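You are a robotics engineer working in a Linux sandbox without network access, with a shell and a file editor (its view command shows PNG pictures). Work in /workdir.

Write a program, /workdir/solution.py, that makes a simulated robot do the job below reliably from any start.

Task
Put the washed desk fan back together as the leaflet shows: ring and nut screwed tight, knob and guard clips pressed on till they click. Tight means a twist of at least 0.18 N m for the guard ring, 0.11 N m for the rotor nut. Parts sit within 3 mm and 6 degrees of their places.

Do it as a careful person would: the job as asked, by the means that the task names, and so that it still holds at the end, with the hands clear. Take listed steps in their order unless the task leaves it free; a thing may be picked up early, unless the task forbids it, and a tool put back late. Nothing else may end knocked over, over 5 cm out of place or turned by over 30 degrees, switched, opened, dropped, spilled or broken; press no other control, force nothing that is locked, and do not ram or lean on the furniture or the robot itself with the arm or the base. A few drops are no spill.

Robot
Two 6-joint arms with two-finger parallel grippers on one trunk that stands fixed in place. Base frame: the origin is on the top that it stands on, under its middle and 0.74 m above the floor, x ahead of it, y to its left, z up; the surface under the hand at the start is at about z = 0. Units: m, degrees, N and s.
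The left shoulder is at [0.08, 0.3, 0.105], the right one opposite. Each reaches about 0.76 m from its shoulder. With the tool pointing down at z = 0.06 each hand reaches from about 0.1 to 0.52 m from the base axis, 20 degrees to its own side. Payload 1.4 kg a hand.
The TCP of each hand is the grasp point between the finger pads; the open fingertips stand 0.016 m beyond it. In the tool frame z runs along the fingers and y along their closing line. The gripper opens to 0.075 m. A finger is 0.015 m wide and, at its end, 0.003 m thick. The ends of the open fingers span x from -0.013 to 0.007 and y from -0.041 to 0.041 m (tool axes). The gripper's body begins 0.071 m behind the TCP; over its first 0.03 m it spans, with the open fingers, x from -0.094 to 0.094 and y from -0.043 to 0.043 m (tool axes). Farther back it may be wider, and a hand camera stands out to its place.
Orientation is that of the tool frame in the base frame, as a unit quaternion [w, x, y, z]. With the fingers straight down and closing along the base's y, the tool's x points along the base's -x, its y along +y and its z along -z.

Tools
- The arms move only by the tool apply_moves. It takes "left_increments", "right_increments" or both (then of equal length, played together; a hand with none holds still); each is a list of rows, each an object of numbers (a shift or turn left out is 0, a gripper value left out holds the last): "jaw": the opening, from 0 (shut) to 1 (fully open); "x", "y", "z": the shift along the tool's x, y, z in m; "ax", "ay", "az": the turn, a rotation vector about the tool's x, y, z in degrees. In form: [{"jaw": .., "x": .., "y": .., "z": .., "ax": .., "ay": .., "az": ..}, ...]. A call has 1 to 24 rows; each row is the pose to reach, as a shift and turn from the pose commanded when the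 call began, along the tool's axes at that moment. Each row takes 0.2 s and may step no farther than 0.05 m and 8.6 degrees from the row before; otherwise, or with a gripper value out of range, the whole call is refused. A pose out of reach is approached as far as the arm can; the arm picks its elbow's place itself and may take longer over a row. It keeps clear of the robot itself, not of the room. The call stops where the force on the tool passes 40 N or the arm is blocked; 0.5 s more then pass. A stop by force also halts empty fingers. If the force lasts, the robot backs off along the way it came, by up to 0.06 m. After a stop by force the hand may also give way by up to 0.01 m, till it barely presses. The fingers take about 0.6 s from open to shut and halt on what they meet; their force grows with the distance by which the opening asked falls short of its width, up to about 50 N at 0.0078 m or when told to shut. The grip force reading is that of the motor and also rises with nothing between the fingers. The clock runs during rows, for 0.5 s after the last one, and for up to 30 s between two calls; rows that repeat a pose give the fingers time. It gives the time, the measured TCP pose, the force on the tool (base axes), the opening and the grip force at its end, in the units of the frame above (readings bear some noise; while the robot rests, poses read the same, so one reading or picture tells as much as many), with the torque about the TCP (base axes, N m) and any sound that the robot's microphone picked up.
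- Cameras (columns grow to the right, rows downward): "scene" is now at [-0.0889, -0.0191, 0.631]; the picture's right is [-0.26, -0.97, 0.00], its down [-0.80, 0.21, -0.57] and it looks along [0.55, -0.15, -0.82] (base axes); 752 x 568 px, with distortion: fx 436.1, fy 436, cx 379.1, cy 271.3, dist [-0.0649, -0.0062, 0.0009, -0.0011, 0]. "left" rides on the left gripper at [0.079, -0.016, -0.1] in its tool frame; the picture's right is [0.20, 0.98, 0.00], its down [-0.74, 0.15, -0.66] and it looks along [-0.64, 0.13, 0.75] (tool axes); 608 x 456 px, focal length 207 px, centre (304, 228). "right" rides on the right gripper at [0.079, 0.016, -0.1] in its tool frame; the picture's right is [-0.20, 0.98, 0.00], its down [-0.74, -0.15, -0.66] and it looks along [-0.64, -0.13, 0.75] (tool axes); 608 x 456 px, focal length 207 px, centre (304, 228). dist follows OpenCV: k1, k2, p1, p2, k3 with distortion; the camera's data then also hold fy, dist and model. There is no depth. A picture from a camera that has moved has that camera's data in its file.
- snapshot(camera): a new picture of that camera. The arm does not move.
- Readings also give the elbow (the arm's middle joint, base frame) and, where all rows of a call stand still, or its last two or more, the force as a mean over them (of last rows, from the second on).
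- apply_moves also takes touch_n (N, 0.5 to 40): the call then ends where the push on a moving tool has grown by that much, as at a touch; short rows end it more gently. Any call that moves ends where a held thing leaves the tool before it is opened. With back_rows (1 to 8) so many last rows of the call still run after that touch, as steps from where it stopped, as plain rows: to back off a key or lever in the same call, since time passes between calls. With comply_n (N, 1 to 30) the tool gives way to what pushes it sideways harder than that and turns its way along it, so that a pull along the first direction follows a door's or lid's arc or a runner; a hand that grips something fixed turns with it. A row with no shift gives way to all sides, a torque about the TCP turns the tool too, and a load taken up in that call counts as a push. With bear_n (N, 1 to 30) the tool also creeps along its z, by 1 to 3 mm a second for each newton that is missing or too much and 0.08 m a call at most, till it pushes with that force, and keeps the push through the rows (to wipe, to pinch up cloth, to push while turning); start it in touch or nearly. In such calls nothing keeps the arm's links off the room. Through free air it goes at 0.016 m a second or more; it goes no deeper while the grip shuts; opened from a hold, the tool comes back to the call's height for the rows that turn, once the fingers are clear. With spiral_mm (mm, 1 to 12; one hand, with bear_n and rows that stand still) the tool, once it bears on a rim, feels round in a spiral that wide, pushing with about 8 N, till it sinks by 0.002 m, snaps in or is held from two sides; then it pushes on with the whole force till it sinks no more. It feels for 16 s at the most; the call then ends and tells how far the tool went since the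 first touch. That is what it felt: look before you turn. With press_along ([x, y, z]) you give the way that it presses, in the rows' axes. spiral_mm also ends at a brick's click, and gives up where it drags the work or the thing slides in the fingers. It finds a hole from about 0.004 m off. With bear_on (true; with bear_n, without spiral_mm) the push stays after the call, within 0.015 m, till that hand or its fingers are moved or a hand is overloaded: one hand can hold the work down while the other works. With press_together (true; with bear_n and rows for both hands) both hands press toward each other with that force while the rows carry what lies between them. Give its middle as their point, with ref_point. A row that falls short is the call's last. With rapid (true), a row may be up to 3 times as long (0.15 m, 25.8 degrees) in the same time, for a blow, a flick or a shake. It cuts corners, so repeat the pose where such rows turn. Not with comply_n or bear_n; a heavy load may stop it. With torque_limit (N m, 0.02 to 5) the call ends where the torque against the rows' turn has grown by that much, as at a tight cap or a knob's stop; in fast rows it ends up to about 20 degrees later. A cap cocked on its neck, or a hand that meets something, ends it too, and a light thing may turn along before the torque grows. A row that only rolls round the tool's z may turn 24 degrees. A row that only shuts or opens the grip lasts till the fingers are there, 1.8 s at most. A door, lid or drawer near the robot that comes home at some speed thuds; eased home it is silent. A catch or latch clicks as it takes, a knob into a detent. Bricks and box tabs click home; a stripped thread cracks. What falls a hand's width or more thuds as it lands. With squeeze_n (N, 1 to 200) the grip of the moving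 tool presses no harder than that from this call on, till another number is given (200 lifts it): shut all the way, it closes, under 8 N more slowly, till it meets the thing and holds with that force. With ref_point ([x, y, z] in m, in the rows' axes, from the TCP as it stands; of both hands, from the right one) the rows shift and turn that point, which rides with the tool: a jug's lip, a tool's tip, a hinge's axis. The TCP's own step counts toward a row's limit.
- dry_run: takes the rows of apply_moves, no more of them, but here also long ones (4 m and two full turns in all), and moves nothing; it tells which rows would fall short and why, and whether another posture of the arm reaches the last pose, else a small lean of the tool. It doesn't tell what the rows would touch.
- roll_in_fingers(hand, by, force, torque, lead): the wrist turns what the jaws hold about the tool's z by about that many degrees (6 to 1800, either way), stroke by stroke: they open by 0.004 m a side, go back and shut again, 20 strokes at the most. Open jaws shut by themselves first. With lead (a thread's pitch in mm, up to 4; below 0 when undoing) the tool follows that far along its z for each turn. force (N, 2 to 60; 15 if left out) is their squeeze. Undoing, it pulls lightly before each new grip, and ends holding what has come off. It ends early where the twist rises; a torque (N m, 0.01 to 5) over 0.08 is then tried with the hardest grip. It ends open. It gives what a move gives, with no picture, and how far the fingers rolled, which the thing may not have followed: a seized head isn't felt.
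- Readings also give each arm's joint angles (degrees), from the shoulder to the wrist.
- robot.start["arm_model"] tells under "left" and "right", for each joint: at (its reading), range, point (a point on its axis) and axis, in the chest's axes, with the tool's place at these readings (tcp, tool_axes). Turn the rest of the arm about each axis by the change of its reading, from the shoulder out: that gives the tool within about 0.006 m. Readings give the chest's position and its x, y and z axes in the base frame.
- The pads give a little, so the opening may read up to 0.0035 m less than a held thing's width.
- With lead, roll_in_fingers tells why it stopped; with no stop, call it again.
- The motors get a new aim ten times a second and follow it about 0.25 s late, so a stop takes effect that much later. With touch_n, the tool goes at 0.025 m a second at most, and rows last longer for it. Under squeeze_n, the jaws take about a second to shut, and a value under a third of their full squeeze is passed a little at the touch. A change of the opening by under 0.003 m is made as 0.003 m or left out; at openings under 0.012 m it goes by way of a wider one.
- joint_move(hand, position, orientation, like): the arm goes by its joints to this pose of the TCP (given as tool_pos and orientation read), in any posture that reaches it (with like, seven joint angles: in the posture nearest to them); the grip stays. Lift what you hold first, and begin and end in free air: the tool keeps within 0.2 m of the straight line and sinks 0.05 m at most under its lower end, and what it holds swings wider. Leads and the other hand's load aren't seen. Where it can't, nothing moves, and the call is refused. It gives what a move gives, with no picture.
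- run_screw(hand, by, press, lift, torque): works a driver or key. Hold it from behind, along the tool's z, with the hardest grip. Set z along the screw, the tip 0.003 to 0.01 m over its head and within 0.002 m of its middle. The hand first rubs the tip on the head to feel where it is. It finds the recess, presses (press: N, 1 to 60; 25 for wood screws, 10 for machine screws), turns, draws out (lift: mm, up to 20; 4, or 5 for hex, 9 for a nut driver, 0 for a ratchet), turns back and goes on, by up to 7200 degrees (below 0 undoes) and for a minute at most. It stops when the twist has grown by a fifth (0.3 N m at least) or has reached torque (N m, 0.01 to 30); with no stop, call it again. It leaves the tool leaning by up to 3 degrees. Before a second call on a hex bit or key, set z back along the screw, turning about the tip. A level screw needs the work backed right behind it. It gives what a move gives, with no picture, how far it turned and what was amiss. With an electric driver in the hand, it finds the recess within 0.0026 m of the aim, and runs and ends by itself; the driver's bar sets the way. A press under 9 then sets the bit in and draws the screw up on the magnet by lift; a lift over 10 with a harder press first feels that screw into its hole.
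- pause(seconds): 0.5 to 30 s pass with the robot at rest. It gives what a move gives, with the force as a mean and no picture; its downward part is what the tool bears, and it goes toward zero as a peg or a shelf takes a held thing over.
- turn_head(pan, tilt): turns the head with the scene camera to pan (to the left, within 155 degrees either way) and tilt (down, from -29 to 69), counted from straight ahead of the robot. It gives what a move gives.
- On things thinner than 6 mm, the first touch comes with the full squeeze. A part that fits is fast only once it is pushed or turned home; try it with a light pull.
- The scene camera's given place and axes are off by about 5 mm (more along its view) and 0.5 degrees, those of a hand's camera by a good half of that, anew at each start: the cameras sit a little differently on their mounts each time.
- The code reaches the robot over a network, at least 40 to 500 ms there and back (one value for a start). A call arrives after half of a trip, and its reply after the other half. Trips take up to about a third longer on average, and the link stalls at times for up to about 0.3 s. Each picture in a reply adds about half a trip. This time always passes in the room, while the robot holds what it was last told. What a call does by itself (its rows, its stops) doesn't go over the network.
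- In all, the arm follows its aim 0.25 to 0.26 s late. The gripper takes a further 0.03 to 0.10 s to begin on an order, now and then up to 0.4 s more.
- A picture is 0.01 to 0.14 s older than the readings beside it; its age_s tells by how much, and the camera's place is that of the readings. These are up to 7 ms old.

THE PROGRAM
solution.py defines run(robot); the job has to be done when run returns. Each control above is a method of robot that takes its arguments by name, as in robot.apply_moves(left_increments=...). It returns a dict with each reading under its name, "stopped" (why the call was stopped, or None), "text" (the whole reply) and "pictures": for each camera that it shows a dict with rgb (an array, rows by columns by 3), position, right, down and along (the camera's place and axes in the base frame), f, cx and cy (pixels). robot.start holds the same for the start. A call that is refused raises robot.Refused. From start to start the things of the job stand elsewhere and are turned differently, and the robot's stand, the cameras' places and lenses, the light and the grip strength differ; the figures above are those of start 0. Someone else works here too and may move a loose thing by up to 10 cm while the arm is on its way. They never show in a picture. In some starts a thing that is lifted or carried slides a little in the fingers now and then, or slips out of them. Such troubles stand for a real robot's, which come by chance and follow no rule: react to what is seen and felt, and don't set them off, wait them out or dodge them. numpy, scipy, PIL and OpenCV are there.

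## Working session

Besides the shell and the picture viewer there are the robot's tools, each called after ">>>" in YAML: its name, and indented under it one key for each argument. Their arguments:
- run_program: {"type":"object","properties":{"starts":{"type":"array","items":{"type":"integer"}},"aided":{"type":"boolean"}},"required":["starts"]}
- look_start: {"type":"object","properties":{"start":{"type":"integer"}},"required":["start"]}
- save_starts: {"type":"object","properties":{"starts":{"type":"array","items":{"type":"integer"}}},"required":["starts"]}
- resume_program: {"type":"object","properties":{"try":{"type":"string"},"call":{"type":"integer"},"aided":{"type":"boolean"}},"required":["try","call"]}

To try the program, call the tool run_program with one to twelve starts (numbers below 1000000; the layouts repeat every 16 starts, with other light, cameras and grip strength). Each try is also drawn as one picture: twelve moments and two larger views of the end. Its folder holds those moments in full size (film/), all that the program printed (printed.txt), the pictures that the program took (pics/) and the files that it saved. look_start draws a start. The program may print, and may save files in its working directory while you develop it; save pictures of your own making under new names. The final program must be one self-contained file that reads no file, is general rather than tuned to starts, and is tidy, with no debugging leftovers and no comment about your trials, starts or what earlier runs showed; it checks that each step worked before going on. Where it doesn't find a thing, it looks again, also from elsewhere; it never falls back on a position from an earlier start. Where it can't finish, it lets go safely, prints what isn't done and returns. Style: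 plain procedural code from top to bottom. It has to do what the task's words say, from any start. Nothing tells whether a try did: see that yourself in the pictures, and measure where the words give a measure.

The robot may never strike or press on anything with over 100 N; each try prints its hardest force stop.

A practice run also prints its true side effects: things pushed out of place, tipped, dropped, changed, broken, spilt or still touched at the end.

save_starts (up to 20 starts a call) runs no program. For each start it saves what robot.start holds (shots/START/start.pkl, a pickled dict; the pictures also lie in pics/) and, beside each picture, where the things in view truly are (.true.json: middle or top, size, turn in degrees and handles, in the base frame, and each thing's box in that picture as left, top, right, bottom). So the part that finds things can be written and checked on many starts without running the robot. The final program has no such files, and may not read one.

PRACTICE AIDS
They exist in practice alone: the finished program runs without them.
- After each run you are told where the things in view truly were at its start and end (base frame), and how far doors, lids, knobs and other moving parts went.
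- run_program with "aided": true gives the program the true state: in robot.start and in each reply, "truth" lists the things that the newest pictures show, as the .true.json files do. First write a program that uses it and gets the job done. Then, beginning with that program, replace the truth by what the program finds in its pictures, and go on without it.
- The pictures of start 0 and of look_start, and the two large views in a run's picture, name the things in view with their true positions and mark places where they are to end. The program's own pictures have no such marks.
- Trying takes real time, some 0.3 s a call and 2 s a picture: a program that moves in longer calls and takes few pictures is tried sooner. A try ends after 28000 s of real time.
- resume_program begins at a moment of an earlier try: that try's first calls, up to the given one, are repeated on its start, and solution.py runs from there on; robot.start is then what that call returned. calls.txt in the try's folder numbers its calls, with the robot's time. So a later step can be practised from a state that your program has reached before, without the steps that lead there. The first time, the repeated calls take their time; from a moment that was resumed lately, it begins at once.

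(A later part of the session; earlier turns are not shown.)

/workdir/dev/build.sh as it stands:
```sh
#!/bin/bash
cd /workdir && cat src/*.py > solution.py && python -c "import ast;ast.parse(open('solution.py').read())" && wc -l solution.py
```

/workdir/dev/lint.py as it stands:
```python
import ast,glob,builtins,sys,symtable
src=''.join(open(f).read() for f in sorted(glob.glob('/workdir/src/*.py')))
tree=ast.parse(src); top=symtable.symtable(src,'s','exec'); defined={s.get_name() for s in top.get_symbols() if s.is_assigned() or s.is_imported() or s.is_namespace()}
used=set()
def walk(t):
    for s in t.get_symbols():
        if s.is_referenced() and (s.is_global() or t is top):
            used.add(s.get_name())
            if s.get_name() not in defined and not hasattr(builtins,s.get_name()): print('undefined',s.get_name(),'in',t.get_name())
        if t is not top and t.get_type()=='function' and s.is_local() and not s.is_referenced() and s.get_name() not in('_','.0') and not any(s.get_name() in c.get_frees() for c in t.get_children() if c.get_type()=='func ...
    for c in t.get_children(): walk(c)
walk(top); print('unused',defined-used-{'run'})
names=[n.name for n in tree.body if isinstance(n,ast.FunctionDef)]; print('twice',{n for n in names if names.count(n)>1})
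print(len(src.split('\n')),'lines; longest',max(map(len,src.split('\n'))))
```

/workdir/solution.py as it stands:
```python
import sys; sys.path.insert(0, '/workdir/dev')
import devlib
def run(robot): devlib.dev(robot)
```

>>> run_program:
  starts: [265,288,289,290,291,292,293,294]
  aided: true

```text
start 265: the program ran to its end; ended at 1676 s after 789 calls; force stops 0; side effects: none; picture: runs/059_start265/film.png
truly, at the start (base frame, m): desk fan body middle [0.409, -0.045, 0.084], turned -81.0 degrees; rear guard middle [0.371, 0.378, 0.036], turned 87.0 degrees; fan rotor middle [0.304, -0.279, 0.02], turned -55.0 degrees; front guard middle [0.447, -0.432, 0.029], turned -90.0 degrees; speed knob middle [0.238, 0.224, 0.013], turned 77.0 degrees; guard ring middle [0.5, 0.086, 0.006], turned -31.0 degrees; rotor nut middle [0.4, 0.18, 0.015], turned 170.0 degrees; guard clip middle [0.213, 0.339, 0.013], turned -178.0 degrees; guard clip middle [0.244, 0.281, 0.013], turned 8.0 degrees; guard clip middle [0.504, -0.287, 0.013], turned 3.0 degrees; guard clip middle [0.301, -0.494, 0.013], turned -70.0 degrees; left fan tray middle [0.357, 0.294, 0.006], turned -83.0 degrees; right fan tray middle [0.385, -0.365, 0.006], turned -90.0 degrees; daisy t-shirt middle [0.332, 0.587, 0.044], its own corners (two of the hem, then the upper outer ends) [[0.34, 0.493, 0.003], [0.314, 0.597, 0.002], [0.461, 0.506, 0.012], [0.273, 0.518, 0.001]], the middle of its top edge [0.364, 0.697, 0.005], 12% lying open; desk fan leaflet middle [0.647, -0.045, 0.133], turned -90.0 degrees
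truly, at the end (base frame, m): desk fan body middle [0.239, -0.007, 0.084], turned -87.0 degrees; rear guard middle [0.273, -0.005, 0.136], turned 4.0 degrees; fan rotor middle [0.272, -0.005, 0.141], turned 3.0 degrees; front guard middle [0.272, -0.005, 0.177], turned 4.0 degrees; speed knob middle [0.161, -0.012, 0.03], turned 1.0 degrees; guard ring middle [0.273, -0.005, 0.115], turned -59.0 degrees; rotor nut middle [0.273, -0.005, 0.166], turned 132.0 degrees; guard clip middle [0.206, -0.081, 0.165], turned -113.0 degrees; guard clip middle [0.197, 0.061, 0.165], turned 21.0 degrees; guard clip middle [0.348, -0.072, 0.165], turned -169.0 degrees; guard clip middle [0.339, 0.07, 0.165], turned 17.0 degrees; daisy t-shirt middle [0.332, 0.587, 0.044], its own corners (two of the hem, then the upper outer ends) [[0.34, 0.493, 0.003], [0.314, 0.597, 0.002], [0.461, 0.506, 0.012], [0.273, 0.518, 0.001]], the middle of its top edge [0.364, 0.697, 0.005], 12% lying open; right fan tray middle [0.385, -0.365, 0.006], turned -90.0 degrees; left fan tray middle [0.357, 0.294, 0.006], turned -83.0 degrees
Setback: no way to put the clip down.
The fan is put together.

start 288: the program ran to its end; ended at 1492 s after 786 calls; force stops 0; side effects: none; picture: runs/059_start288/film.png
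truly, at the start (base frame, m): desk fan body middle [0.319, -0.182, 0.084], turned 177.0 degrees; rear guard middle [0.379, 0.214, 0.036], turned -5.0 degrees; fan rotor middle [0.254, -0.429, 0.02], turned -55.0 degrees; front guard middle [0.397, -0.582, 0.029], turned -90.0 degrees; speed knob middle [0.16, 0.234, 0.008], turned -177.0 degrees; guard ring middle [0.454, -0.006, 0.011], turned 166.0 degrees; rotor nut middle [0.217, 0.205, 0.015], turned 7.0 degrees; guard clip middle [0.19, -0.029, 0.013], turned -86.0 degrees; guard clip middle [0.263, -0.015, 0.013], turned 134.0 degrees; guard clip middle [0.434, -0.431, 0.013], turned 179.0 degrees; guard clip middle [0.284, -0.596, 0.013], turned 58.0 degrees; daisy t-shirt middle [0.282, 0.437, 0.044], its own corners (two of the hem, then the upper outer ends) [[0.29, 0.343, 0.003], [0.264, 0.447, 0.002], [0.411, 0.356, 0.012], [0.223, 0.368, 0.001]], the middle of its top edge [0.314, 0.547, 0.005], 12% lying open; right fan tray middle [0.335, -0.515, 0.006], turned -90.0 degrees; left fan tray middle [0.335, 0.125, 0.006], turned -90.0 degrees
truly, at the end (base frame, m): desk fan body middle [0.31, -0.157, 0.084], turned 134.0 degrees; rear guard middle [0.286, -0.181, 0.136], turned -46.0 degrees; fan rotor middle [0.286, -0.181, 0.141], turned 43.0 degrees; front guard middle [0.286, -0.181, 0.177], turned -47.0 degrees; speed knob middle [0.367, -0.104, 0.03], turned 115.0 degrees; guard ring middle [0.286, -0.181, 0.115], turned 131.0 degrees; rotor nut middle [0.286, -0.181, 0.166], turned -78.0 degrees; guard clip middle [0.289, -0.08, 0.165], turned -13.0 degrees; guard clip middle [0.185, -0.179, 0.165], turned 144.0 degrees; guard clip middle [0.284, -0.282, 0.165], turned 178.0 degrees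; guard clip middle [0.387, -0.184, 0.165], turned 110.0 degrees; daisy t-shirt middle [0.282, 0.437, 0.044], its own corners (two of the hem, then the upper outer ends) [[0.29, 0.343, 0.003], [0.264, 0.447, 0.002], [0.411, 0.356, 0.012], [0.223, 0.368, 0.001]], the middle of its top edge [0.314, 0.547, 0.005], 12% lying open; right fan tray middle [0.335, -0.515, 0.006], turned -90.0 degrees; left fan tray middle [0.335, 0.125, 0.006], turned -90.0 degrees
Setback: the ring has been moved.
The fan is put together.

start 289: the program ran to its end; ended at 1464 s after 715 calls; force stops 0; side effects: none; picture: runs/059_start289/film.png
truly, at the start (base frame, m): desk fan body middle [0.367, -0.091, 0.084], turned -105.0 degrees; rear guard middle [0.453, 0.274, 0.037], turned 89.0 degrees; fan rotor middle [0.254, -0.329, 0.02], turned -55.0 degrees; front guard middle [0.397, -0.482, 0.029], turned -90.0 degrees; speed knob middle [0.264, 0.343, 0.013], turned -144.0 degrees; guard ring middle [0.391, 0.104, 0.011], turned -122.0 degrees; rotor nut middle [0.243, 0.212, 0.015], turned 129.0 degrees; guard clip middle [0.197, 0.124, 0.013], turned 125.0 degrees; guard clip middle [0.235, 0.146, 0.013], turned 52.0 degrees; guard clip middle [0.27, -0.569, 0.013], turned 18.0 degrees; guard clip middle [0.211, -0.498, 0.013], turned 91.0 degrees; left fan tray middle [0.335, 0.225, 0.006], turned -90.0 degrees; right fan tray middle [0.335, -0.415, 0.006], turned -90.0 degrees; daisy t-shirt middle [0.282, 0.537, 0.044], its own corners (two of the hem, then the upper outer ends) [[0.29, 0.443, 0.003], [0.264, 0.547, 0.002], [0.411, 0.456, 0.012], [0.223, 0.468, 0.001]], the middle of its top edge [0.314, 0.647, 0.005], 12% lying open; desk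 fan leaflet middle [0.597, -0.095, 0.133], turned -90.0 degrees
truly, at the end (base frame, m): desk fan body middle [0.234, -0.025, 0.084], turned -96.0 degrees; rear guard middle [0.268, -0.028, 0.136], turned 84.0 degrees; fan rotor middle [0.268, -0.028, 0.141], turned -8.0 degrees; front guard middle [0.268, -0.027, 0.177], turned -6.0 degrees; speed knob middle [0.156, -0.017, 0.03], turned 106.0 degrees; guard ring middle [0.268, -0.028, 0.115], turned -155.0 degrees; rotor nut middle [0.268, -0.028, 0.166], turned 62.0 degrees; guard clip middle [0.347, 0.036, 0.165], turned 159.0 degrees; guard clip middle [0.204, 0.051, 0.165], turned 91.0 degrees; guard clip middle [0.332, -0.106, 0.165], turned -120.0 degrees; guard clip middle [0.19, -0.092, 0.165], turned 155.0 degrees; daisy t-shirt middle [0.282, 0.537, 0.044], its own corners (two of the hem, then the upper outer ends) [[0.29, 0.443, 0.003], [0.264, 0.547, 0.002], [0.411, 0.456, 0.012], [0.223, 0.468, 0.001]], the middle of its top edge [0.314, 0.647, 0.005], 12% lying open; right fan tray middle [0.335, -0.415, 0.006], turned -90.0 degrees; left fan tray middle [0.335, 0.225, 0.006], turned -90.0 degrees
The fan is put together.

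start 290: the program ran to its end; ended at 1504 s after 754 calls; force stops 0; side effects: none; picture: runs/059_start290/film.png
truly, at the start (base frame, m): desk fan body middle [0.399, -0.131, 0.084], turned 100.0 degrees; rear guard middle [0.457, 0.259, 0.036], turned -164.0 degrees; fan rotor middle [0.304, -0.379, 0.02], turned -55.0 degrees; front guard middle [0.447, -0.532, 0.029], turned -90.0 degrees; speed knob middle [0.492, 0.132, 0.013], turned 99.0 degrees; guard ring middle [0.462, 0.061, 0.011], turned -84.0 degrees; rotor nut middle [0.279, 0.17, 0.015], turned 98.0 degrees; guard clip middle [0.223, 0.213, 0.013], turned -129.0 degrees; guard clip middle [0.33, 0.235, 0.013], turned -33.0 degrees; guard clip middle [0.259, -0.545, 0.013], turned -134.0 degrees; guard clip middle [0.26, -0.6, 0.013], turned 126.0 degrees; left fan tray middle [0.36, 0.16, 0.006], turned -84.0 degrees; right fan tray middle [0.385, -0.465, 0.006], turned -90.0 degrees; daisy t-shirt middle [0.332, 0.487, 0.044], its own corners (two of the hem, then the upper outer ends) [[0.34, 0.393, 0.003], [0.314, 0.497, 0.002], [0.461, 0.406, 0.012], [0.273, 0.418, 0.001]], the middle of its top edge [0.364, 0.597, 0.005], 12% lying open; desk fan leaflet middle [0.647, -0.145, 0.133], turned -90.0 degrees
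truly, at the end (base frame, m): desk fan body middle [0.279, -0.093, 0.084], turned 97.0 degrees; rear guard middle [0.245, -0.097, 0.136], turned 96.0 degrees; fan rotor middle [0.245, -0.097, 0.141], turned 4.0 degrees; front guard middle [0.245, -0.097, 0.177], turned 6.0 degrees; speed knob middle [0.356, -0.084, 0.03], turned 94.0 degrees; guard ring middle [0.245, -0.097, 0.115], turned -128.0 degrees; rotor nut middle [0.245, -0.097, 0.166], turned 67.0 degrees; guard clip middle [0.166, -0.034, 0.165], turned -91.0 degrees; guard clip middle [0.308, -0.018, 0.165], turned -103.0 degrees; guard clip middle [0.181, -0.176, 0.165], turned -41.0 degrees; guard clip middle [0.323, -0.16, 0.165], turned 147.0 degrees; daisy t-shirt middle [0.332, 0.487, 0.044], its own corners (two of the hem, then the upper outer ends) [[0.34, 0.393, 0.003], [0.314, 0.497, 0.002], [0.461, 0.406, 0.012], [0.273, 0.418, 0.001]], the middle of its top edge [0.364, 0.597, 0.005], 12% lying open; right fan tray middle [0.385, -0.465, 0.006], turned -90.0 degrees; left fan tray middle [0.36, 0.16, 0.006], turned -84.0 degrees
Setback: the front guard has been moved.
The fan is put together.

start 291: the program ran to its end; ended at 1591 s after 834 calls; force stops 0; side effects: none; picture: runs/059_start291/film.png
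truly, at the start (base frame, m): desk fan body middle [0.422, -0.052, 0.084], turned -90.0 degrees; rear guard middle [0.376, 0.378, 0.036], turned -179.0 degrees; fan rotor middle [0.304, -0.279, 0.02], turned -55.0 degrees; front guard middle [0.447, -0.432, 0.029], turned -90.0 degrees; speed knob middle [0.245, 0.217, 0.013], turned -8.0 degrees; guard ring middle [0.475, 0.165, 0.011], turned -90.0 degrees; rotor nut middle [0.407, 0.185, 0.015], turned -52.0 degrees; guard clip middle [0.202, 0.264, 0.007], turned 85.0 degrees; guard clip middle [0.329, 0.165, 0.013], turned 155.0 degrees; guard clip middle [0.464, -0.311, 0.013], turned 121.0 degrees; guard clip middle [0.327, -0.431, 0.013], turned -129.0 degrees; left fan tray middle [0.385, 0.275, 0.006], turned -90.0 degrees; right fan tray middle [0.385, -0.365, 0.006], turned -90.0 degrees; daisy t-shirt middle [0.332, 0.587, 0.044], its own corners (two of the hem, then the upper outer ends) [[0.34, 0.493, 0.003], [0.314, 0.597, 0.002], [0.461, 0.506, 0.012], [0.273, 0.518, 0.001]], the middle of its top edge [0.364, 0.697, 0.005], 12% lying open; desk fan leaflet middle [0.647, -0.045, 0.133], turned -90.0 degrees
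truly, at the end (base frame, m): desk fan body middle [0.237, -0.005, 0.084], turned -94.0 degrees; rear guard middle [0.271, -0.007, 0.136], turned 176.0 degrees; fan rotor middle [0.271, -0.007, 0.141], turned -5.0 degrees; front guard middle [0.271, -0.007, 0.177], turned -4.0 degrees; speed knob middle [0.159, 0.001, 0.03], turned -83.0 degrees; guard ring middle [0.271, -0.007, 0.115], turned 139.0 degrees; rotor nut middle [0.271, -0.007, 0.166], turned -88.0 degrees; guard clip middle [0.205, 0.07, 0.165], turned 81.0 degrees; guard clip middle [0.195, -0.073, 0.165], turned -174.0 degrees; guard clip middle [0.337, -0.083, 0.165], turned -112.0 degrees; guard clip middle [0.348, 0.059, 0.165], turned -54.0 degrees; daisy t-shirt middle [0.332, 0.587, 0.044], its own corners (two of the hem, then the upper outer ends) [[0.34, 0.493, 0.003], [0.314, 0.597, 0.002], [0.461, 0.506, 0.012], [0.273, 0.518, 0.001]], the middle of its top edge [0.364, 0.697, 0.005], 12% lying open; right fan tray middle [0.385, -0.365, 0.006], turned -90.0 degrees; left fan tray middle [0.385, 0.275, 0.006], turned -90.0 degrees
The fan is put together.

start 292: the program ran to its end; ended at 1538 s after 880 calls; force stops 0; side effects: none; picture: runs/059_start292/film.png
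truly, at the start (base frame, m): desk fan body middle [0.391, 0.175, 0.084], turned 87.0 degrees; rear guard middle [0.42, 0.571, 0.036], turned 18.0 degrees; fan rotor middle [0.304, -0.079, 0.02], turned -55.0 degrees; front guard middle [0.447, -0.232, 0.029], turned -90.0 degrees; speed knob middle [0.27, 0.328, 0.013], turned 0.0 degrees; guard ring middle [0.451, 0.375, 0.011], turned -16.0 degrees; rotor nut middle [0.344, 0.414, 0.015], turned -117.0 degrees; guard clip middle [0.245, 0.544, 0.013], turned -123.0 degrees; guard clip middle [0.304, 0.321, 0.013], turned 86.0 degrees; guard clip middle [0.211, -0.231, 0.008], turned -179.0 degrees; guard clip middle [0.517, -0.113, 0.013], turned 96.0 degrees; right fan tray middle [0.385, -0.165, 0.006], turned -90.0 degrees; left fan tray middle [0.385, 0.475, 0.006], turned -90.0 degrees; desk fan leaflet middle [0.647, 0.155, 0.133], turned -90.0 degrees
truly, at the end (base frame, m): desk fan body middle [0.29, 0.139, 0.084], turned 84.0 degrees; rear guard middle [0.257, 0.142, 0.136], turned -6.0 degrees; fan rotor middle [0.257, 0.142, 0.141], turned -10.0 degrees; front guard middle [0.258, 0.143, 0.177], turned -6.0 degrees; speed knob middle [0.368, 0.132, 0.03], turned -20.0 degrees; guard ring middle [0.257, 0.142, 0.115], turned -78.0 degrees; rotor nut middle [0.257, 0.142, 0.166], turned -177.0 degrees; guard clip middle [0.321, 0.064, 0.165], turned 144.0 degrees; guard clip middle [0.193, 0.22, 0.165], turned 105.0 degrees; guard clip middle [0.179, 0.078, 0.165], turned -104.0 degrees; guard clip middle [0.335, 0.206, 0.165], turned -114.0 degrees; left fan tray middle [0.385, 0.475, 0.006], turned -90.0 degrees; right fan tray middle [0.385, -0.165, 0.006], turned -90.0 degrees; daisy t-shirt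 middle [0.332, 0.787, 0.044], its own corners (two of the hem, then the upper outer ends) [[0.34, 0.693, 0.003], [0.314, 0.797, 0.002], [0.461, 0.706, 0.012], [0.273, 0.718, 0.001]], the middle of its top edge [0.364, 0.897, 0.005], 12% lying open
The fan is put together.

start 293: the program ran to its end; ended at 1468 s after 750 calls; force stops 0; side effects: none; picture: runs/059_start293/film.png
truly, at the start (base frame, m): desk fan body middle [0.412, 0.202, 0.084], turned -83.0 degrees; rear guard middle [0.443, 0.537, 0.036], turned -90.0 degrees; fan rotor middle [0.304, -0.079, 0.02], turned -55.0 degrees; front guard middle [0.447, -0.232, 0.029], turned -90.0 degrees; speed knob middle [0.268, 0.444, 0.013], turned -163.0 degrees; guard ring middle [0.477, 0.337, 0.011], turned -118.0 degrees; rotor nut middle [0.415, 0.358, 0.015], turned -86.0 degrees; guard clip middle [0.368, 0.385, 0.013], turned 19.0 degrees; guard clip middle [0.306, 0.355, 0.013], turned 169.0 degrees; guard clip middle [0.458, -0.09, 0.013], turned -23.0 degrees; guard clip middle [0.245, -0.217, 0.013], turned 23.0 degrees; right fan tray middle [0.385, -0.165, 0.006], turned -90.0 degrees; left fan tray middle [0.385, 0.475, 0.006], turned -90.0 degrees; desk fan leaflet middle [0.647, 0.155, 0.133], turned -90.0 degrees
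truly, at the end (base frame, m): desk fan body middle [0.231, 0.137, 0.084], turned -84.0 degrees; rear guard middle [0.265, 0.14, 0.136], turned -174.0 degrees; fan rotor middle [0.265, 0.14, 0.141], turned 2.0 degrees; front guard middle [0.264, 0.14, 0.177], turned 6.0 degrees; speed knob middle [0.154, 0.128, 0.03], turned 74.0 degrees; guard ring middle [0.265, 0.14, 0.115], turned 142.0 degrees; rotor nut middle [0.265, 0.14, 0.166], turned -128.0 degrees; guard clip middle [0.343, 0.076, 0.165], turned -32.0 degrees; guard clip middle [0.187, 0.204, 0.165], turned 130.0 degrees; guard clip middle [0.329, 0.218, 0.165], turned 59.0 degrees; guard clip middle [0.201, 0.062, 0.165], turned 100.0 degrees; left fan tray middle [0.385, 0.475, 0.006], turned -90.0 degrees; right fan tray middle [0.385, -0.165, 0.006], turned -90.0 degrees; daisy t-shirt middle [0.332, 0.787, 0.044], its own corners (two of the hem, then the upper outer ends) [[0.34, 0.693, 0.003], [0.314, 0.797, 0.002], [0.461, 0.706, 0.012], [0.273, 0.718, 0.001]], the middle of its top edge [0.364, 0.897, 0.005], 12% lying open
The fan is put together.

start 294: the program ran to its end; ended at 1454 s after 733 calls; force stops 0; side effects: none; picture: runs/059_start294/film.png
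truly, at the start (base frame, m): desk fan body middle [0.42, -0.087, 0.084], turned 90.0 degrees; rear guard middle [0.398, 0.289, 0.036], turned -91.0 degrees; fan rotor middle [0.304, -0.379, 0.02], turned -55.0 degrees; front guard middle [0.447, -0.532, 0.029], turned -90.0 degrees; speed knob middle [0.447, 0.155, 0.013], turned 129.0 degrees; guard ring middle [0.433, 0.078, 0.011], turned 33.0 degrees; rotor nut middle [0.512, 0.136, 0.015], turned -95.0 degrees; guard clip middle [0.332, 0.166, 0.013], turned -81.0 degrees; guard clip middle [0.253, 0.218, 0.013], turned 56.0 degrees; guard clip middle [0.238, -0.608, 0.013], turned -178.0 degrees; guard clip middle [0.279, -0.548, 0.013], turned 7.0 degrees; left fan tray middle [0.385, 0.175, 0.006], turned -90.0 degrees; right fan tray middle [0.385, -0.465, 0.006], turned -90.0 degrees; daisy t-shirt middle [0.332, 0.487, 0.044], its own corners (two of the hem, then the upper outer ends) [[0.34, 0.393, 0.003], [0.314, 0.497, 0.002], [0.461, 0.406, 0.012], [0.273, 0.418, 0.001]], the middle of its top edge [0.364, 0.597, 0.005], 12% lying open; desk fan leaflet middle [0.648, -0.164, 0.133], turned -90.0 degrees
truly, at the end (base frame, m): desk fan body middle [0.285, -0.081, 0.084], turned 85.0 degrees; rear guard middle [0.251, -0.079, 0.136], turned -93.0 degrees; fan rotor middle [0.251, -0.079, 0.141], turned -4.0 degrees; front guard middle [0.251, -0.078, 0.177], turned -3.0 degrees; speed knob middle [0.363, -0.088, 0.03], turned 92.0 degrees; guard ring middle [0.251, -0.079, 0.115], turned -7.0 degrees; rotor nut middle [0.251, -0.079, 0.166], turned -138.0 degrees; guard clip middle [0.176, -0.146, 0.165], turned -104.0 degrees; guard clip middle [0.184, -0.003, 0.165], turned 74.0 degrees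; guard clip middle [0.319, -0.154, 0.165], turned -58.0 degrees; guard clip middle [0.326, -0.011, 0.165], turned 104.0 degrees; daisy t-shirt middle [0.332, 0.487, 0.044], its own corners (two of the hem, then the upper outer ends) [[0.34, 0.393, 0.003], [0.314, 0.497, 0.002], [0.461, 0.406, 0.012], [0.273, 0.418, 0.001]], the middle of its top edge [0.364, 0.597, 0.005], 12% lying open; right fan tray middle [0.385, -0.465, 0.006], turned -90.0 degrees; left fan tray middle [0.385, 0.175, 0.006], turned -90.0 degrees
The fan is put together.
```

```bash
cd /workdir && dev/build.sh && cp solution.py solution_059.py && rm -rf src_059 && cp -r src src_059; grep -c BUG runs/059_*/log.txt; n=$(grep -n "no way to put" runs/059_start265/log.txt | head -1 | cut -d: -f1); sed -n "$((n-18)),$((n+22))p" runs/059_start265/log.txt | cut -c1-190
```

```text
2333 solution.py
runs/059_start265/log.txt:0
runs/059_start288/log.txt:0
runs/059_start289/log.txt:0
runs/059_start290/log.txt:0
runs/059_start291/log.txt:0
runs/059_start292/log.txt:0
runs/059_start293/log.txt:0
runs/059_start294/log.txt:0
[570 1157] examine left clip (208.6 338.9 6.8 | 0.6 -1.2 -16.4) f0.73 T(213 339 5 | tilt 0 yaw -178) d374
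[570 1157] choose left clip merit 0.38 tilt 28 aside 91 7 pinch [ 0.   -0.   12.11]
[571 1165] choose right clip none
[571 1165] hand_across left (208.6 338.9 6.8 | 0.6 -1.2 -16.4)
[571 1165] choose left clip merit 0.54 tilt 7 aside 29 -97 pinch [ 0.   -0.   10.78]
[571 1165] choose left clip merit 0.35 tilt 44 aside -39 -67 pinch [-0.   -0.   12.48]
[571 1165] choose right clip none
[571 1165] choose left clip merit 0.12 tilt 5 aside 49 21 pinch [ 0.  -0.  10.4]
[571 1165] choose left clip merit 0.75 tilt 1 aside 39 100 pinch [-0. -0. 10.]
[571 1165] choose left clip merit 0.35 tilt 44 aside -70 -67 pinch [ 0.    0.   12.48]
[571 1165] choose right clip merit 0.45 tilt 44 aside 71 -3 pinch [ 0.   -0.   12.48]
[571 1165] choose left clip merit 0.62 tilt 5 aside 49 -100 pinch [ 0.  -0.  10.4]
[571 1165] choose left clip merit 0.35 tilt 44 aside 70 -67 pinch [-0.    0.   12.48]
[571 1165] choose right clip merit 0.75 tilt 40 aside 39 -3 pinch [-0.    0.   12.45]
[579 1200] take left clip f0.68 gap 13.3 grip err [-0.58 -0.   -0.24] d375
[581 1202]   load clip f0.77 dgrip [ 0.4 -0.   0.1  0.   1.4  0. ] d376
[581 1202] put_down left 1 (227.0 -150.0 0.0 | -0.0 -0.0 110.0)
[581 1202] no travel left (228.2 -149.8 50.2 | 0.8 -4.7 -170.5) INV
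[581 1202] TROUBLE no way to put the clip down
[582 1221] put_down left 7 (208.8 338.2 6.9 | 0.6 -1.2 -16.4)
[586 1228]   dip 4.0 True [-1.7, 0.1, 1.1]
[611 1267] fan (267.2 -5.2 0.4 | -0.0 0.2 -175.4) f0.78 l0.63 d380
[611 1267] found body 0.69 (267 -5) clip 0.91 (299 -498) clip 0.84 (503 -288) clip 0.77 (209 339) back 0.55 {'left': np.float64(0.6), 'right': np.float64(0.66)}
[617 1282]   rim at 21
[617 1282] examine left clip (207.3 338.4 6.0 | 1.1 -0.5 -5.0) f0.71 T(212 339 5 | tilt 0 yaw -177) d390
[617 1282] choose left clip merit 0.37 tilt 29 aside 82 7 pinch [-0.   -0.   12.11]
[618 1290] choose right clip none
[618 1290] hand_across left (207.3 338.4 6.0 | 1.1 -0.5 -5.0)
[618 1290] choose left clip merit 0.54 tilt 23 aside 0 101 pinch [-0.   -0.   11.92]
[618 1290] choose left clip merit 0.35 tilt 44 aside -39 -67 pinch [ 0.   -0.   12.48]
[618 1290] choose right clip none
[618 1290] choose left clip merit 0.84 tilt 4 aside -49 96 pinch [-0.  -0.  10.4]
[618 1290] choose left clip merit 0.38 tilt 28 aside -45 7 pinch [ 0.    0.   12.11]
[618 1290] choose right clip merit 0.63 tilt 32 aside -27 -3 pinch [-0.    0.   12.27]
[624 1315] take left clip f0.61 gap 13.1 grip err [0.74 0.   0.39] d391
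[626 1317]   load clip f0.86 dgrip [ 0.1 -0.  -0.1  0.   1.2  0. ] d392
[626 1317] put_down left 1 (164.0 144.0 0.0 | 0.0 0.0 70.0)
[629 1325]   dip 4.0 True [-0.6, 1.5, -0.7]
[639 1346]   rim at 48
[639 1346] examine left clip (161.8 146.3 2.4 | -0.4 -1.0 1.9) f0.84 T(167 146 0 | tilt 0 yaw -102) d402
[639 1346] choose left clip merit 0.38 tilt 29 aside 50 7 pinch [-0.    0.   12.11]
```

```bash
cd /workdir && cmp solution.py solution_059.py && cat src/*.py | cmp - solution.py && echo "solution.py is the current build" && grep -n -E "open\(|truth|pickle|sys\.|import os" solution.py; python dev/lint.py | grep -v "unused local"
```

```text
solution.py is the current build
unused {'blade'}
twice set()
2334 lines; longest 140
```

>>> run_program:
  starts: [295,296,297,298,299,300,301,302]

```text
start 295: the program ran to its end; ended at 1553 s after 789 calls; force stops 0; side effects: none; picture: runs/060_start295/film.png
truly, at the start (base frame, m): desk fan body middle [0.41, 0.186, 0.084], turned -88.0 degrees; rear guard middle [0.449, 0.523, 0.036], turned -6.0 degrees; fan rotor middle [0.304, -0.079, 0.02], turned -55.0 degrees; front guard middle [0.447, -0.232, 0.029], turned -90.0 degrees; speed knob middle [0.253, 0.551, 0.013], turned 30.0 degrees; guard ring middle [0.475, 0.365, 0.011], turned -90.0 degrees; rotor nut middle [0.41, 0.386, 0.015], turned 18.0 degrees; guard clip middle [0.321, 0.453, 0.013], turned -171.0 degrees; guard clip middle [0.388, 0.297, 0.008], turned 40.0 degrees; guard clip middle [0.243, -0.316, 0.013], turned 16.0 degrees; guard clip middle [0.482, -0.12, 0.013], turned 16.0 degrees; right fan tray middle [0.385, -0.165, 0.006], turned -90.0 degrees; left fan tray middle [0.385, 0.475, 0.006], turned -90.0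 degrees; desk fan leaflet middle [0.647, 0.155, 0.133], turned -90.0 degrees
truly, at the end (base frame, m): desk fan body middle [0.239, 0.135, 0.084], turned -92.0 degrees; rear guard middle [0.273, 0.133, 0.136], turned -93.0 degrees; fan rotor middle [0.273, 0.133, 0.141], turned -8.0 degrees; front guard middle [0.272, 0.133, 0.177], turned -3.0 degrees; speed knob middle [0.161, 0.138, 0.03], turned -61.0 degrees; guard ring middle [0.273, 0.133, 0.115], turned -144.0 degrees; rotor nut middle [0.273, 0.133, 0.166], turned -43.0 degrees; guard clip middle [0.205, 0.208, 0.165], turned 101.0 degrees; guard clip middle [0.341, 0.058, 0.165], turned 90.0 degrees; guard clip middle [0.198, 0.065, 0.165], turned -90.0 degrees; guard clip middle [0.347, 0.201, 0.165], turned 133.0 degrees; left fan tray middle [0.385, 0.475, 0.006], turned -90.0 degrees; right fan tray middle [0.385, -0.165, 0.006], turned -90.0 degrees; daisy t-shirt middle [0.332, 0.787, 0.044], its own corners (two of the hem, then the upper outer ends) [[0.34, 0.693, 0.003], [0.314, 0.797, 0.002], [0.461, 0.706, 0.012], [0.273, 0.718, 0.001]], the middle of its top edge [0.364, 0.897, 0.005], 12% lying open
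The fan is put together.

start 296: the program ran to its end; ended at 1506 s after 724 calls; force stops 0; side effects: none; picture: runs/060_start296/film.png
truly, at the start (base frame, m): desk fan body middle [0.364, -0.055, 0.084], turned -95.0 degrees; rear guard middle [0.429, 0.293, 0.036], turned 109.0 degrees; fan rotor middle [0.254, -0.329, 0.02], turned -55.0 degrees; front guard middle [0.397, -0.482, 0.029], turned -90.0 degrees; speed knob middle [0.227, 0.215, 0.013], turned -168.0 degrees; guard ring middle [0.392, 0.124, 0.011], turned 171.0 degrees; rotor nut middle [0.272, 0.222, 0.015], turned 80.0 degrees; guard clip middle [0.329, 0.154, 0.013], turned 82.0 degrees; guard clip middle [0.198, 0.108, 0.013], turned -157.0 degrees; guard clip middle [0.271, -0.564, 0.013], turned 148.0 degrees; guard clip middle [0.225, -0.594, 0.008], turned 138.0 degrees; left fan tray middle [0.335, 0.225, 0.006], turned -90.0 degrees; right fan tray middle [0.335, -0.415, 0.006], turned -90.0 degrees; daisy t-shirt middle [0.282, 0.537, 0.044], its own corners (two of the hem, then the upper outer ends) [[0.29, 0.443, 0.003], [0.264, 0.547, 0.002], [0.411, 0.456, 0.012], [0.223, 0.468, 0.001]], the middle of its top edge [0.314, 0.647, 0.005], 12% lying open; desk fan leaflet middle [0.597, -0.095, 0.133], turned -90.0 degrees
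truly, at the end (base frame, m): desk fan body middle [0.239, -0.038, 0.084], turned -93.0 degrees; rear guard middle [0.273, -0.039, 0.136], turned 86.0 degrees; fan rotor middle [0.273, -0.04, 0.141], turned -5.0 degrees; front guard middle [0.274, -0.039, 0.177], turned -4.0 degrees; speed knob middle [0.161, -0.034, 0.03], turned 110.0 degrees; guard ring middle [0.273, -0.039, 0.115], turned 130.0 degrees; rotor nut middle [0.273, -0.039, 0.166], turned 68.0 degrees; guard clip middle [0.197, -0.106, 0.165], turned -13.0 degrees; guard clip middle [0.207, 0.037, 0.165], turned 160.0 degrees; guard clip middle [0.34, -0.116, 0.165], turned -59.0 degrees; guard clip middle [0.35, 0.027, 0.165], turned -83.0 degrees; daisy t-shirt middle [0.282, 0.537, 0.044], its own corners (two of the hem, then the upper outer ends) [[0.29, 0.443, 0.003], [0.264, 0.547, 0.002], [0.411, 0.456, 0.012], [0.223, 0.468, 0.001]], the middle of its top edge [0.314, 0.647, 0.005], 12% lying open; right fan tray middle [0.335, -0.415, 0.006], turned -90.0 degrees; left fan tray middle [0.335, 0.225, 0.006], turned -90.0 degrees
The fan is put together.

start 297: the program ran to its end; ended at 1670 s after 699 calls; force stops 0; side effects: none; picture: runs/060_start297/film.png
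truly, at the start (base frame, m): desk fan body middle [0.409, -0.045, 0.084], turned -81.0 degrees; rear guard middle [0.371, 0.378, 0.036], turned 87.0 degrees; fan rotor middle [0.304, -0.279, 0.02], turned -55.0 degrees; front guard middle [0.447, -0.432, 0.029], turned -90.0 degrees; speed knob middle [0.238, 0.224, 0.013], turned 77.0 degrees; guard ring middle [0.5, 0.086, 0.006], turned -31.0 degrees; rotor nut middle [0.4, 0.18, 0.015], turned 170.0 degrees; guard clip middle [0.213, 0.339, 0.013], turned -178.0 degrees; guard clip middle [0.244, 0.281, 0.013], turned 8.0 degrees; guard clip middle [0.504, -0.287, 0.013], turned 3.0 degrees; guard clip middle [0.301, -0.494, 0.013], turned -70.0 degrees; left fan tray middle [0.357, 0.294, 0.006], turned -83.0 degrees; right fan tray middle [0.385, -0.365, 0.006], turned -90.0 degrees; daisy t-shirt middle [0.332, 0.587, 0.044], its own corners (two of the hem, then the upper outer ends) [[0.34, 0.493, 0.003], [0.314, 0.597, 0.002], [0.461, 0.506, 0.012], [0.273, 0.518, 0.001]], the middle of its top edge [0.364, 0.697, 0.005], 12% lying open; desk fan leaflet middle [0.647, -0.045, 0.133], turned -90.0 degrees
truly, at the end (base frame, m): desk fan body middle [0.237, -0.007, 0.084], turned -86.0 degrees; rear guard middle [0.271, -0.005, 0.136], turned 4.0 degrees; fan rotor middle [0.271, -0.005, 0.141], turned 1.0 degrees; front guard middle [0.271, -0.004, 0.177], turned 4.0 degrees; speed knob middle [0.159, -0.013, 0.03], turned -12.0 degrees; guard ring middle [0.271, -0.005, 0.115], turned -65.0 degrees; rotor nut middle [0.271, -0.005, 0.166], turned 132.0 degrees; guard clip middle [0.195, 0.061, 0.165], turned -161.0 degrees; guard clip middle [0.205, -0.081, 0.165], turned -17.0 degrees; guard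 clip middle [0.347, -0.071, 0.165], turned -178.0 degrees; guard clip middle [0.337, 0.071, 0.165], turned 17.0 degrees; daisy t-shirt middle [0.332, 0.587, 0.044], its own corners (two of the hem, then the upper outer ends) [[0.34, 0.493, 0.003], [0.314, 0.597, 0.002], [0.461, 0.506, 0.012], [0.273, 0.518, 0.001]], the middle of its top edge [0.364, 0.697, 0.005], 12% lying open; right fan tray middle [0.385, -0.365, 0.006], turned -90.0 degrees; left fan tray middle [0.357, 0.294, 0.006], turned -83.0 degrees
The fan is put together.

start 298: the program ran to its end; ended at 2175 s after 929 calls; force stops 0; side effects: none; picture: runs/060_start298/film.png
truly, at the start (base frame, m): desk fan body middle [0.423, -0.152, 0.084], turned -82.0 degrees; rear guard middle [0.441, 0.268, 0.036], turned -99.0 degrees; fan rotor middle [0.304, -0.379, 0.02], turned -55.0 degrees; front guard middle [0.447, -0.532, 0.029], turned -90.0 degrees; speed knob middle [0.217, -0.002, 0.008], turned 21.0 degrees; guard ring middle [0.498, -0.014, 0.006], turned 117.0 degrees; rotor nut middle [0.261, 0.268, 0.015], turned -10.0 degrees; guard clip middle [0.213, 0.151, 0.008], turned -59.0 degrees; guard clip middle [0.287, 0.133, 0.013], turned -9.0 degrees; guard clip middle [0.239, -0.654, 0.007], turned -174.0 degrees; guard clip middle [0.276, -0.658, 0.007], turned -1.0 degrees; left fan tray middle [0.385, 0.175, 0.006], turned -90.0 degrees; right fan tray middle [0.385, -0.465, 0.006], turned -90.0 degrees; daisy t-shirt middle [0.332, 0.487, 0.044], its own corners (two of the hem, then the upper outer ends) [[0.34, 0.393, 0.003], [0.314, 0.497, 0.002], [0.461, 0.406, 0.012], [0.273, 0.418, 0.001]], the middle of its top edge [0.364, 0.597, 0.005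], 12% lying open; desk fan leaflet middle [0.647, -0.145, 0.133], turned -90.0 degrees
truly, at the end (base frame, m): desk fan body middle [0.311, -0.129, 0.084], turned -78.0 degrees; rear guard middle [0.344, -0.122, 0.136], turned -78.0 degrees; fan rotor middle [0.344, -0.122, 0.141], turned 8.0 degrees; front guard middle [0.344, -0.122, 0.177], turned 12.0 degrees; speed knob middle [0.234, -0.145, 0.03], turned 19.0 degrees; guard ring middle [0.344, -0.122, 0.115], turned 51.0 degrees; rotor nut middle [0.344, -0.122, 0.166], turned -109.0 degrees; guard clip middle [0.26, -0.067, 0.165], turned -100.0 degrees; guard clip middle [0.288, -0.206, 0.165], turned -25.0 degrees; guard clip middle [0.399, -0.038, 0.165], turned 149.0 degrees; guard clip middle [0.428, -0.177, 0.165], turned -126.0 degrees; daisy t-shirt middle [0.332, 0.487, 0.044], its own corners (two of the hem, then the upper outer ends) [[0.34, 0.393, 0.003], [0.314, 0.497, 0.002], [0.461, 0.406, 0.012], [0.273, 0.418, 0.001]], the middle of its top edge [0.364, 0.597, 0.005], 12% lying open; right fan tray middle [0.385, -0.465, 0.006], turned -90.0 degrees; left fan tray middle [0.385, 0.175, 0.006], turned -90.0 degrees
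Setback: cannot make out the clip in the fingers.
The fan is put together.

start 299: the program ran to its end; ended at 1505 s after 783 calls; force stops 0; side effects: none; picture: runs/060_start299/film.png
truly, at the start (base frame, m): desk fan body middle [0.394, -0.112, 0.084], turned 72.0 degrees; rear guard middle [0.383, 0.27, 0.036], turned -85.0 degrees; fan rotor middle [0.304, -0.379, 0.02], turned -55.0 degrees; front guard middle [0.447, -0.532, 0.029], turned -90.0 degrees; speed knob middle [0.509, 0.153, 0.013], turned -125.0 degrees; guard ring middle [0.483, 0.068, 0.011], turned -39.0 degrees; rotor nut middle [0.442, 0.137, 0.015], turned 177.0 degrees; guard clip middle [0.237, 0.274, 0.013], turned 167.0 degrees; guard clip middle [0.384, 0.156, 0.013], turned -125.0 degrees; guard clip middle [0.214, -0.502, 0.008], turned -4.0 degrees; guard clip middle [0.318, -0.553, 0.013], turned 32.0 degrees; left fan tray middle [0.374, 0.185, 0.006], turned -86.0 degrees; right fan tray middle [0.385, -0.465, 0.006], turned -90.0 degrees; daisy t-shirt middle [0.332, 0.487, 0.044], its own corners (two of the hem, then the upper outer ends) [[0.34, 0.393, 0.003], [0.314, 0.497, 0.002], [0.461, 0.406, 0.012], [0.273, 0.418, 0.001]], the middle of its top edge [0.364, 0.597, 0.005], 12% lying open; desk fan leaflet middle [0.647, -0.145, 0.133], turned -90.0 degrees
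truly, at the end (base frame, m): desk fan body middle [0.284, -0.095, 0.084], turned 72.0 degrees; rear guard middle [0.252, -0.084, 0.136], turned -109.0 degrees; fan rotor middle [0.252, -0.085, 0.141], turned -11.0 degrees; front guard middle [0.252, -0.084, 0.177], turned -18.0 degrees; guard ring middle [0.252, -0.085, 0.115], turned -75.0 degrees; rotor nut middle [0.252, -0.085, 0.166], turned 124.0 degrees; guard clip middle [0.207, 0.006, 0.165], turned 162.0 degrees; guard clip middle [0.297, -0.175, 0.165], turned -121.0 degrees; guard clip middle [0.161, -0.129, 0.165], turned 24.0 degrees; guard clip middle [0.342, -0.039, 0.165], turned 105.0 degrees; daisy t-shirt middle [0.332, 0.487, 0.044], its own corners (two of the hem, then the upper outer ends) [[0.34, 0.393, 0.003], [0.314, 0.497, 0.002], [0.461, 0.406, 0.012], [0.273, 0.418, 0.001]], the middle of its top edge [0.364, 0.597, 0.005], 12% lying open; right fan tray middle [0.385, -0.465, 0.006], turned -90.0 degrees; left fan tray middle [0.374, 0.185, 0.006], turned -86.0 degrees
Setback: the nut has been moved.
The fan is put together.

start 300: the program ran to its end; ended at 1622 s after 773 calls; force stops 0; side effects: none; picture: runs/060_start300/film.png
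truly, at the start (base frame, m): desk fan body middle [0.427, -0.057, 0.084], turned -87.0 degrees; rear guard middle [0.458, 0.343, 0.036], turned -57.0 degrees; fan rotor middle [0.304, -0.279, 0.02], turned -55.0 degrees; front guard middle [0.447, -0.432, 0.029], turned -90.0 degrees; speed knob middle [0.244, 0.142, 0.013], turned -44.0 degrees; guard ring middle [0.462, 0.154, 0.011], turned -91.0 degrees; rotor nut middle [0.309, 0.183, 0.015], turned 62.0 degrees; guard clip middle [0.232, 0.33, 0.013], turned 83.0 degrees; guard clip middle [0.232, 0.296, 0.013], turned 53.0 degrees; guard clip middle [0.318, -0.462, 0.013], turned 32.0 degrees; guard clip middle [0.31, -0.412, 0.013], turned 25.0 degrees; left fan tray middle [0.374, 0.265, 0.006], turned -91.0 degrees; right fan tray middle [0.385, -0.365, 0.006], turned -90.0 degrees; daisy t-shirt middle [0.332, 0.587, 0.044], its own corners (two of the hem, then the upper outer ends) [[0.34, 0.493, 0.003], [0.314, 0.597, 0.002], [0.461, 0.506, 0.012], [0.273, 0.518, 0.001]], the middle of its top edge [0.364, 0.697, 0.005], 12% lying open; desk fan leaflet middle [0.647, -0.045, 0.133], turned -90.0 degrees
truly, at the end (base frame, m): desk fan body middle [0.236, -0.027, 0.084], turned -93.0 degrees; rear guard middle [0.27, -0.028, 0.136], turned -94.0 degrees; fan rotor middle [0.27, -0.029, 0.141], turned -6.0 degrees; front guard middle [0.27, -0.029, 0.177], turned -4.0 degrees; speed knob middle [0.159, -0.023, 0.03], turned -79.0 degrees; guard ring middle [0.27, -0.028, 0.115], turned -130.0 degrees; rotor nut middle [0.27, -0.028, 0.166], turned 35.0 degrees; guard clip middle [0.346, 0.038, 0.165], turned 23.0 degrees; guard clip middle [0.204, 0.048, 0.165], turned 47.0 degrees; guard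 clip middle [0.337, -0.104, 0.165], turned 160.0 degrees; guard clip middle [0.194, -0.095, 0.165], turned 79.0 degrees; daisy t-shirt middle [0.332, 0.587, 0.044], its own corners (two of the hem, then the upper outer ends) [[0.34, 0.493, 0.003], [0.314, 0.597, 0.002], [0.461, 0.506, 0.012], [0.273, 0.518, 0.001]], the middle of its top edge [0.364, 0.697, 0.005], 12% lying open; right fan tray middle [0.385, -0.365, 0.006], turned -90.0 degrees; left fan tray middle [0.374, 0.265, 0.006], turned -91.0 degrees
Setback: the other arm is in the way.
The fan is put together.

start 301: the program ran to its end; ended at 2457 s after 1196 calls; force stops 0; side effects: none; picture: runs/060_start301/film.png
truly, at the start (base frame, m): desk fan body middle [0.419, 0.2, 0.084], turned -88.0 degrees; rear guard middle [0.443, 0.537, 0.036], turned -90.0 degrees; fan rotor middle [0.304, -0.079, 0.02], turned -55.0 degrees; front guard middle [0.447, -0.232, 0.029], turned -90.0 degrees; speed knob middle [0.385, 0.343, 0.013], turned 114.0 degrees; guard ring middle [0.475, 0.365, 0.011], turned -90.0 degrees; rotor nut middle [0.339, 0.391, 0.015], turned 90.0 degrees; guard clip middle [0.261, 0.461, 0.013], turned -66.0 degrees; guard clip middle [0.22, 0.298, 0.008], turned -55.0 degrees; guard clip middle [0.212, -0.313, 0.008], turned 132.0 degrees; guard clip middle [0.335, -0.222, 0.013], turned -56.0 degrees; right fan tray middle [0.385, -0.165, 0.006], turned -90.0 degrees; left fan tray middle [0.385, 0.475, 0.006], turned -90.0 degrees; desk fan leaflet middle [0.647, 0.155, 0.133], turned -90.0 degrees
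truly, at the end (base frame, m): desk fan body middle [0.235, 0.144, 0.084], turned -97.0 degrees; rear guard middle [0.269, 0.14, 0.136], turned 173.0 degrees; fan rotor middle [0.269, 0.14, 0.141], turned -12.0 degrees; front guard middle [0.269, 0.14, 0.177], turned -7.0 degrees; speed knob middle [0.158, 0.153, 0.03], turned 1.0 degrees; guard ring middle [0.269, 0.141, 0.115], turned -144.0 degrees; rotor nut middle [0.269, 0.141, 0.166], turned 37.0 degrees; guard clip middle [0.332, 0.061, 0.165], turned -134.0 degrees; guard clip middle [0.207, 0.22, 0.165], turned -8.0 degrees; guard clip middle [0.19, 0.078, 0.165], turned -117.0 degrees; guard clip middle [0.349, 0.203, 0.165], turned 102.0 degrees; left fan tray middle [0.385, 0.475, 0.006], turned -90.0 degrees; right fan tray middle [0.385, -0.165, 0.006], turned -90.0 degrees; daisy t-shirt middle [0.332, 0.787, 0.044], its own corners (two of the hem, then the upper outer ends) [[0.34, 0.693, 0.003], [0.314, 0.797, 0.002], [0.461, 0.706, 0.012], [0.273, 0.718, 0.001]], the middle of its top edge [0.364, 0.897, 0.005], 12% lying open
Setback: the clip does not click.
Setback: missed the clip.
Setback: missed the clip.
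Setback: missed the clip.
Setback: missed the clip.
Setback: missed the clip.
Setback: missed the clip.
The fan is put together.

start 302: the program ran to its end; ended at 1410 s after 752 calls; force stops 0; side effects: none; picture: runs/060_start302/film.png
truly, at the start (base frame, m): desk fan body middle [0.415, 0.162, 0.084], turned -93.0 degrees; rear guard middle [0.492, 0.547, 0.036], turned -37.0 degrees; fan rotor middle [0.304, -0.079, 0.02], turned -55.0 degrees; front guard middle [0.447, -0.232, 0.029], turned -90.0 degrees; guard ring middle [0.451, 0.372, 0.011], turned 85.0 degrees; rotor nut middle [0.321, 0.36, 0.015], turned -23.0 degrees; guard clip middle [0.263, 0.297, 0.008], turned 14.0 degrees; guard clip middle [0.296, 0.401, 0.013], turned 89.0 degrees; guard clip middle [0.211, -0.334, 0.008], turned -108.0 degrees; guard clip middle [0.254, -0.215, 0.013], turned -64.0 degrees; right fan tray middle [0.385, -0.165, 0.006], turned -90.0 degrees; left fan tray middle [0.385, 0.475, 0.006], turned -90.0 degrees; desk fan leaflet middle [0.647, 0.155, 0.133], turned -90.0 degrees
truly, at the end (base frame, m): desk fan body middle [0.233, 0.144, 0.084], turned -93.0 degrees; rear guard middle [0.268, 0.142, 0.136], turned -93.0 degrees; fan rotor middle [0.267, 0.142, 0.141], turned -6.0 degrees; front guard middle [0.268, 0.142, 0.177], turned -3.0 degrees; speed knob middle [0.156, 0.148, 0.03], turned 39.0 degrees; guard ring middle [0.267, 0.142, 0.115], turned 31.0 degrees; rotor nut middle [0.267, 0.142, 0.166], turned -74.0 degrees; guard clip middle [0.201, 0.217, 0.165], turned 47.0 degrees; guard clip middle [0.343, 0.209, 0.165], turned 99.0 degrees; guard clip middle [0.192, 0.075, 0.165], turned -141.0 degrees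; guard clip middle [0.335, 0.066, 0.165], turned -13.0 degrees; left fan tray middle [0.385, 0.475, 0.006], turned -90.0 degrees; right fan tray middle [0.385, -0.165, 0.006], turned -90.0 degrees; daisy t-shirt middle [0.332, 0.787, 0.044], its own corners (two of the hem, then the upper outer ends) [[0.34, 0.693, 0.003], [0.314, 0.797, 0.002], [0.461, 0.706, 0.012], [0.273, 0.718, 0.001]], the middle of its top edge [0.364, 0.897, 0.005], 12% lying open
Setback: the other arm is in the way.
The fan is put together.
```

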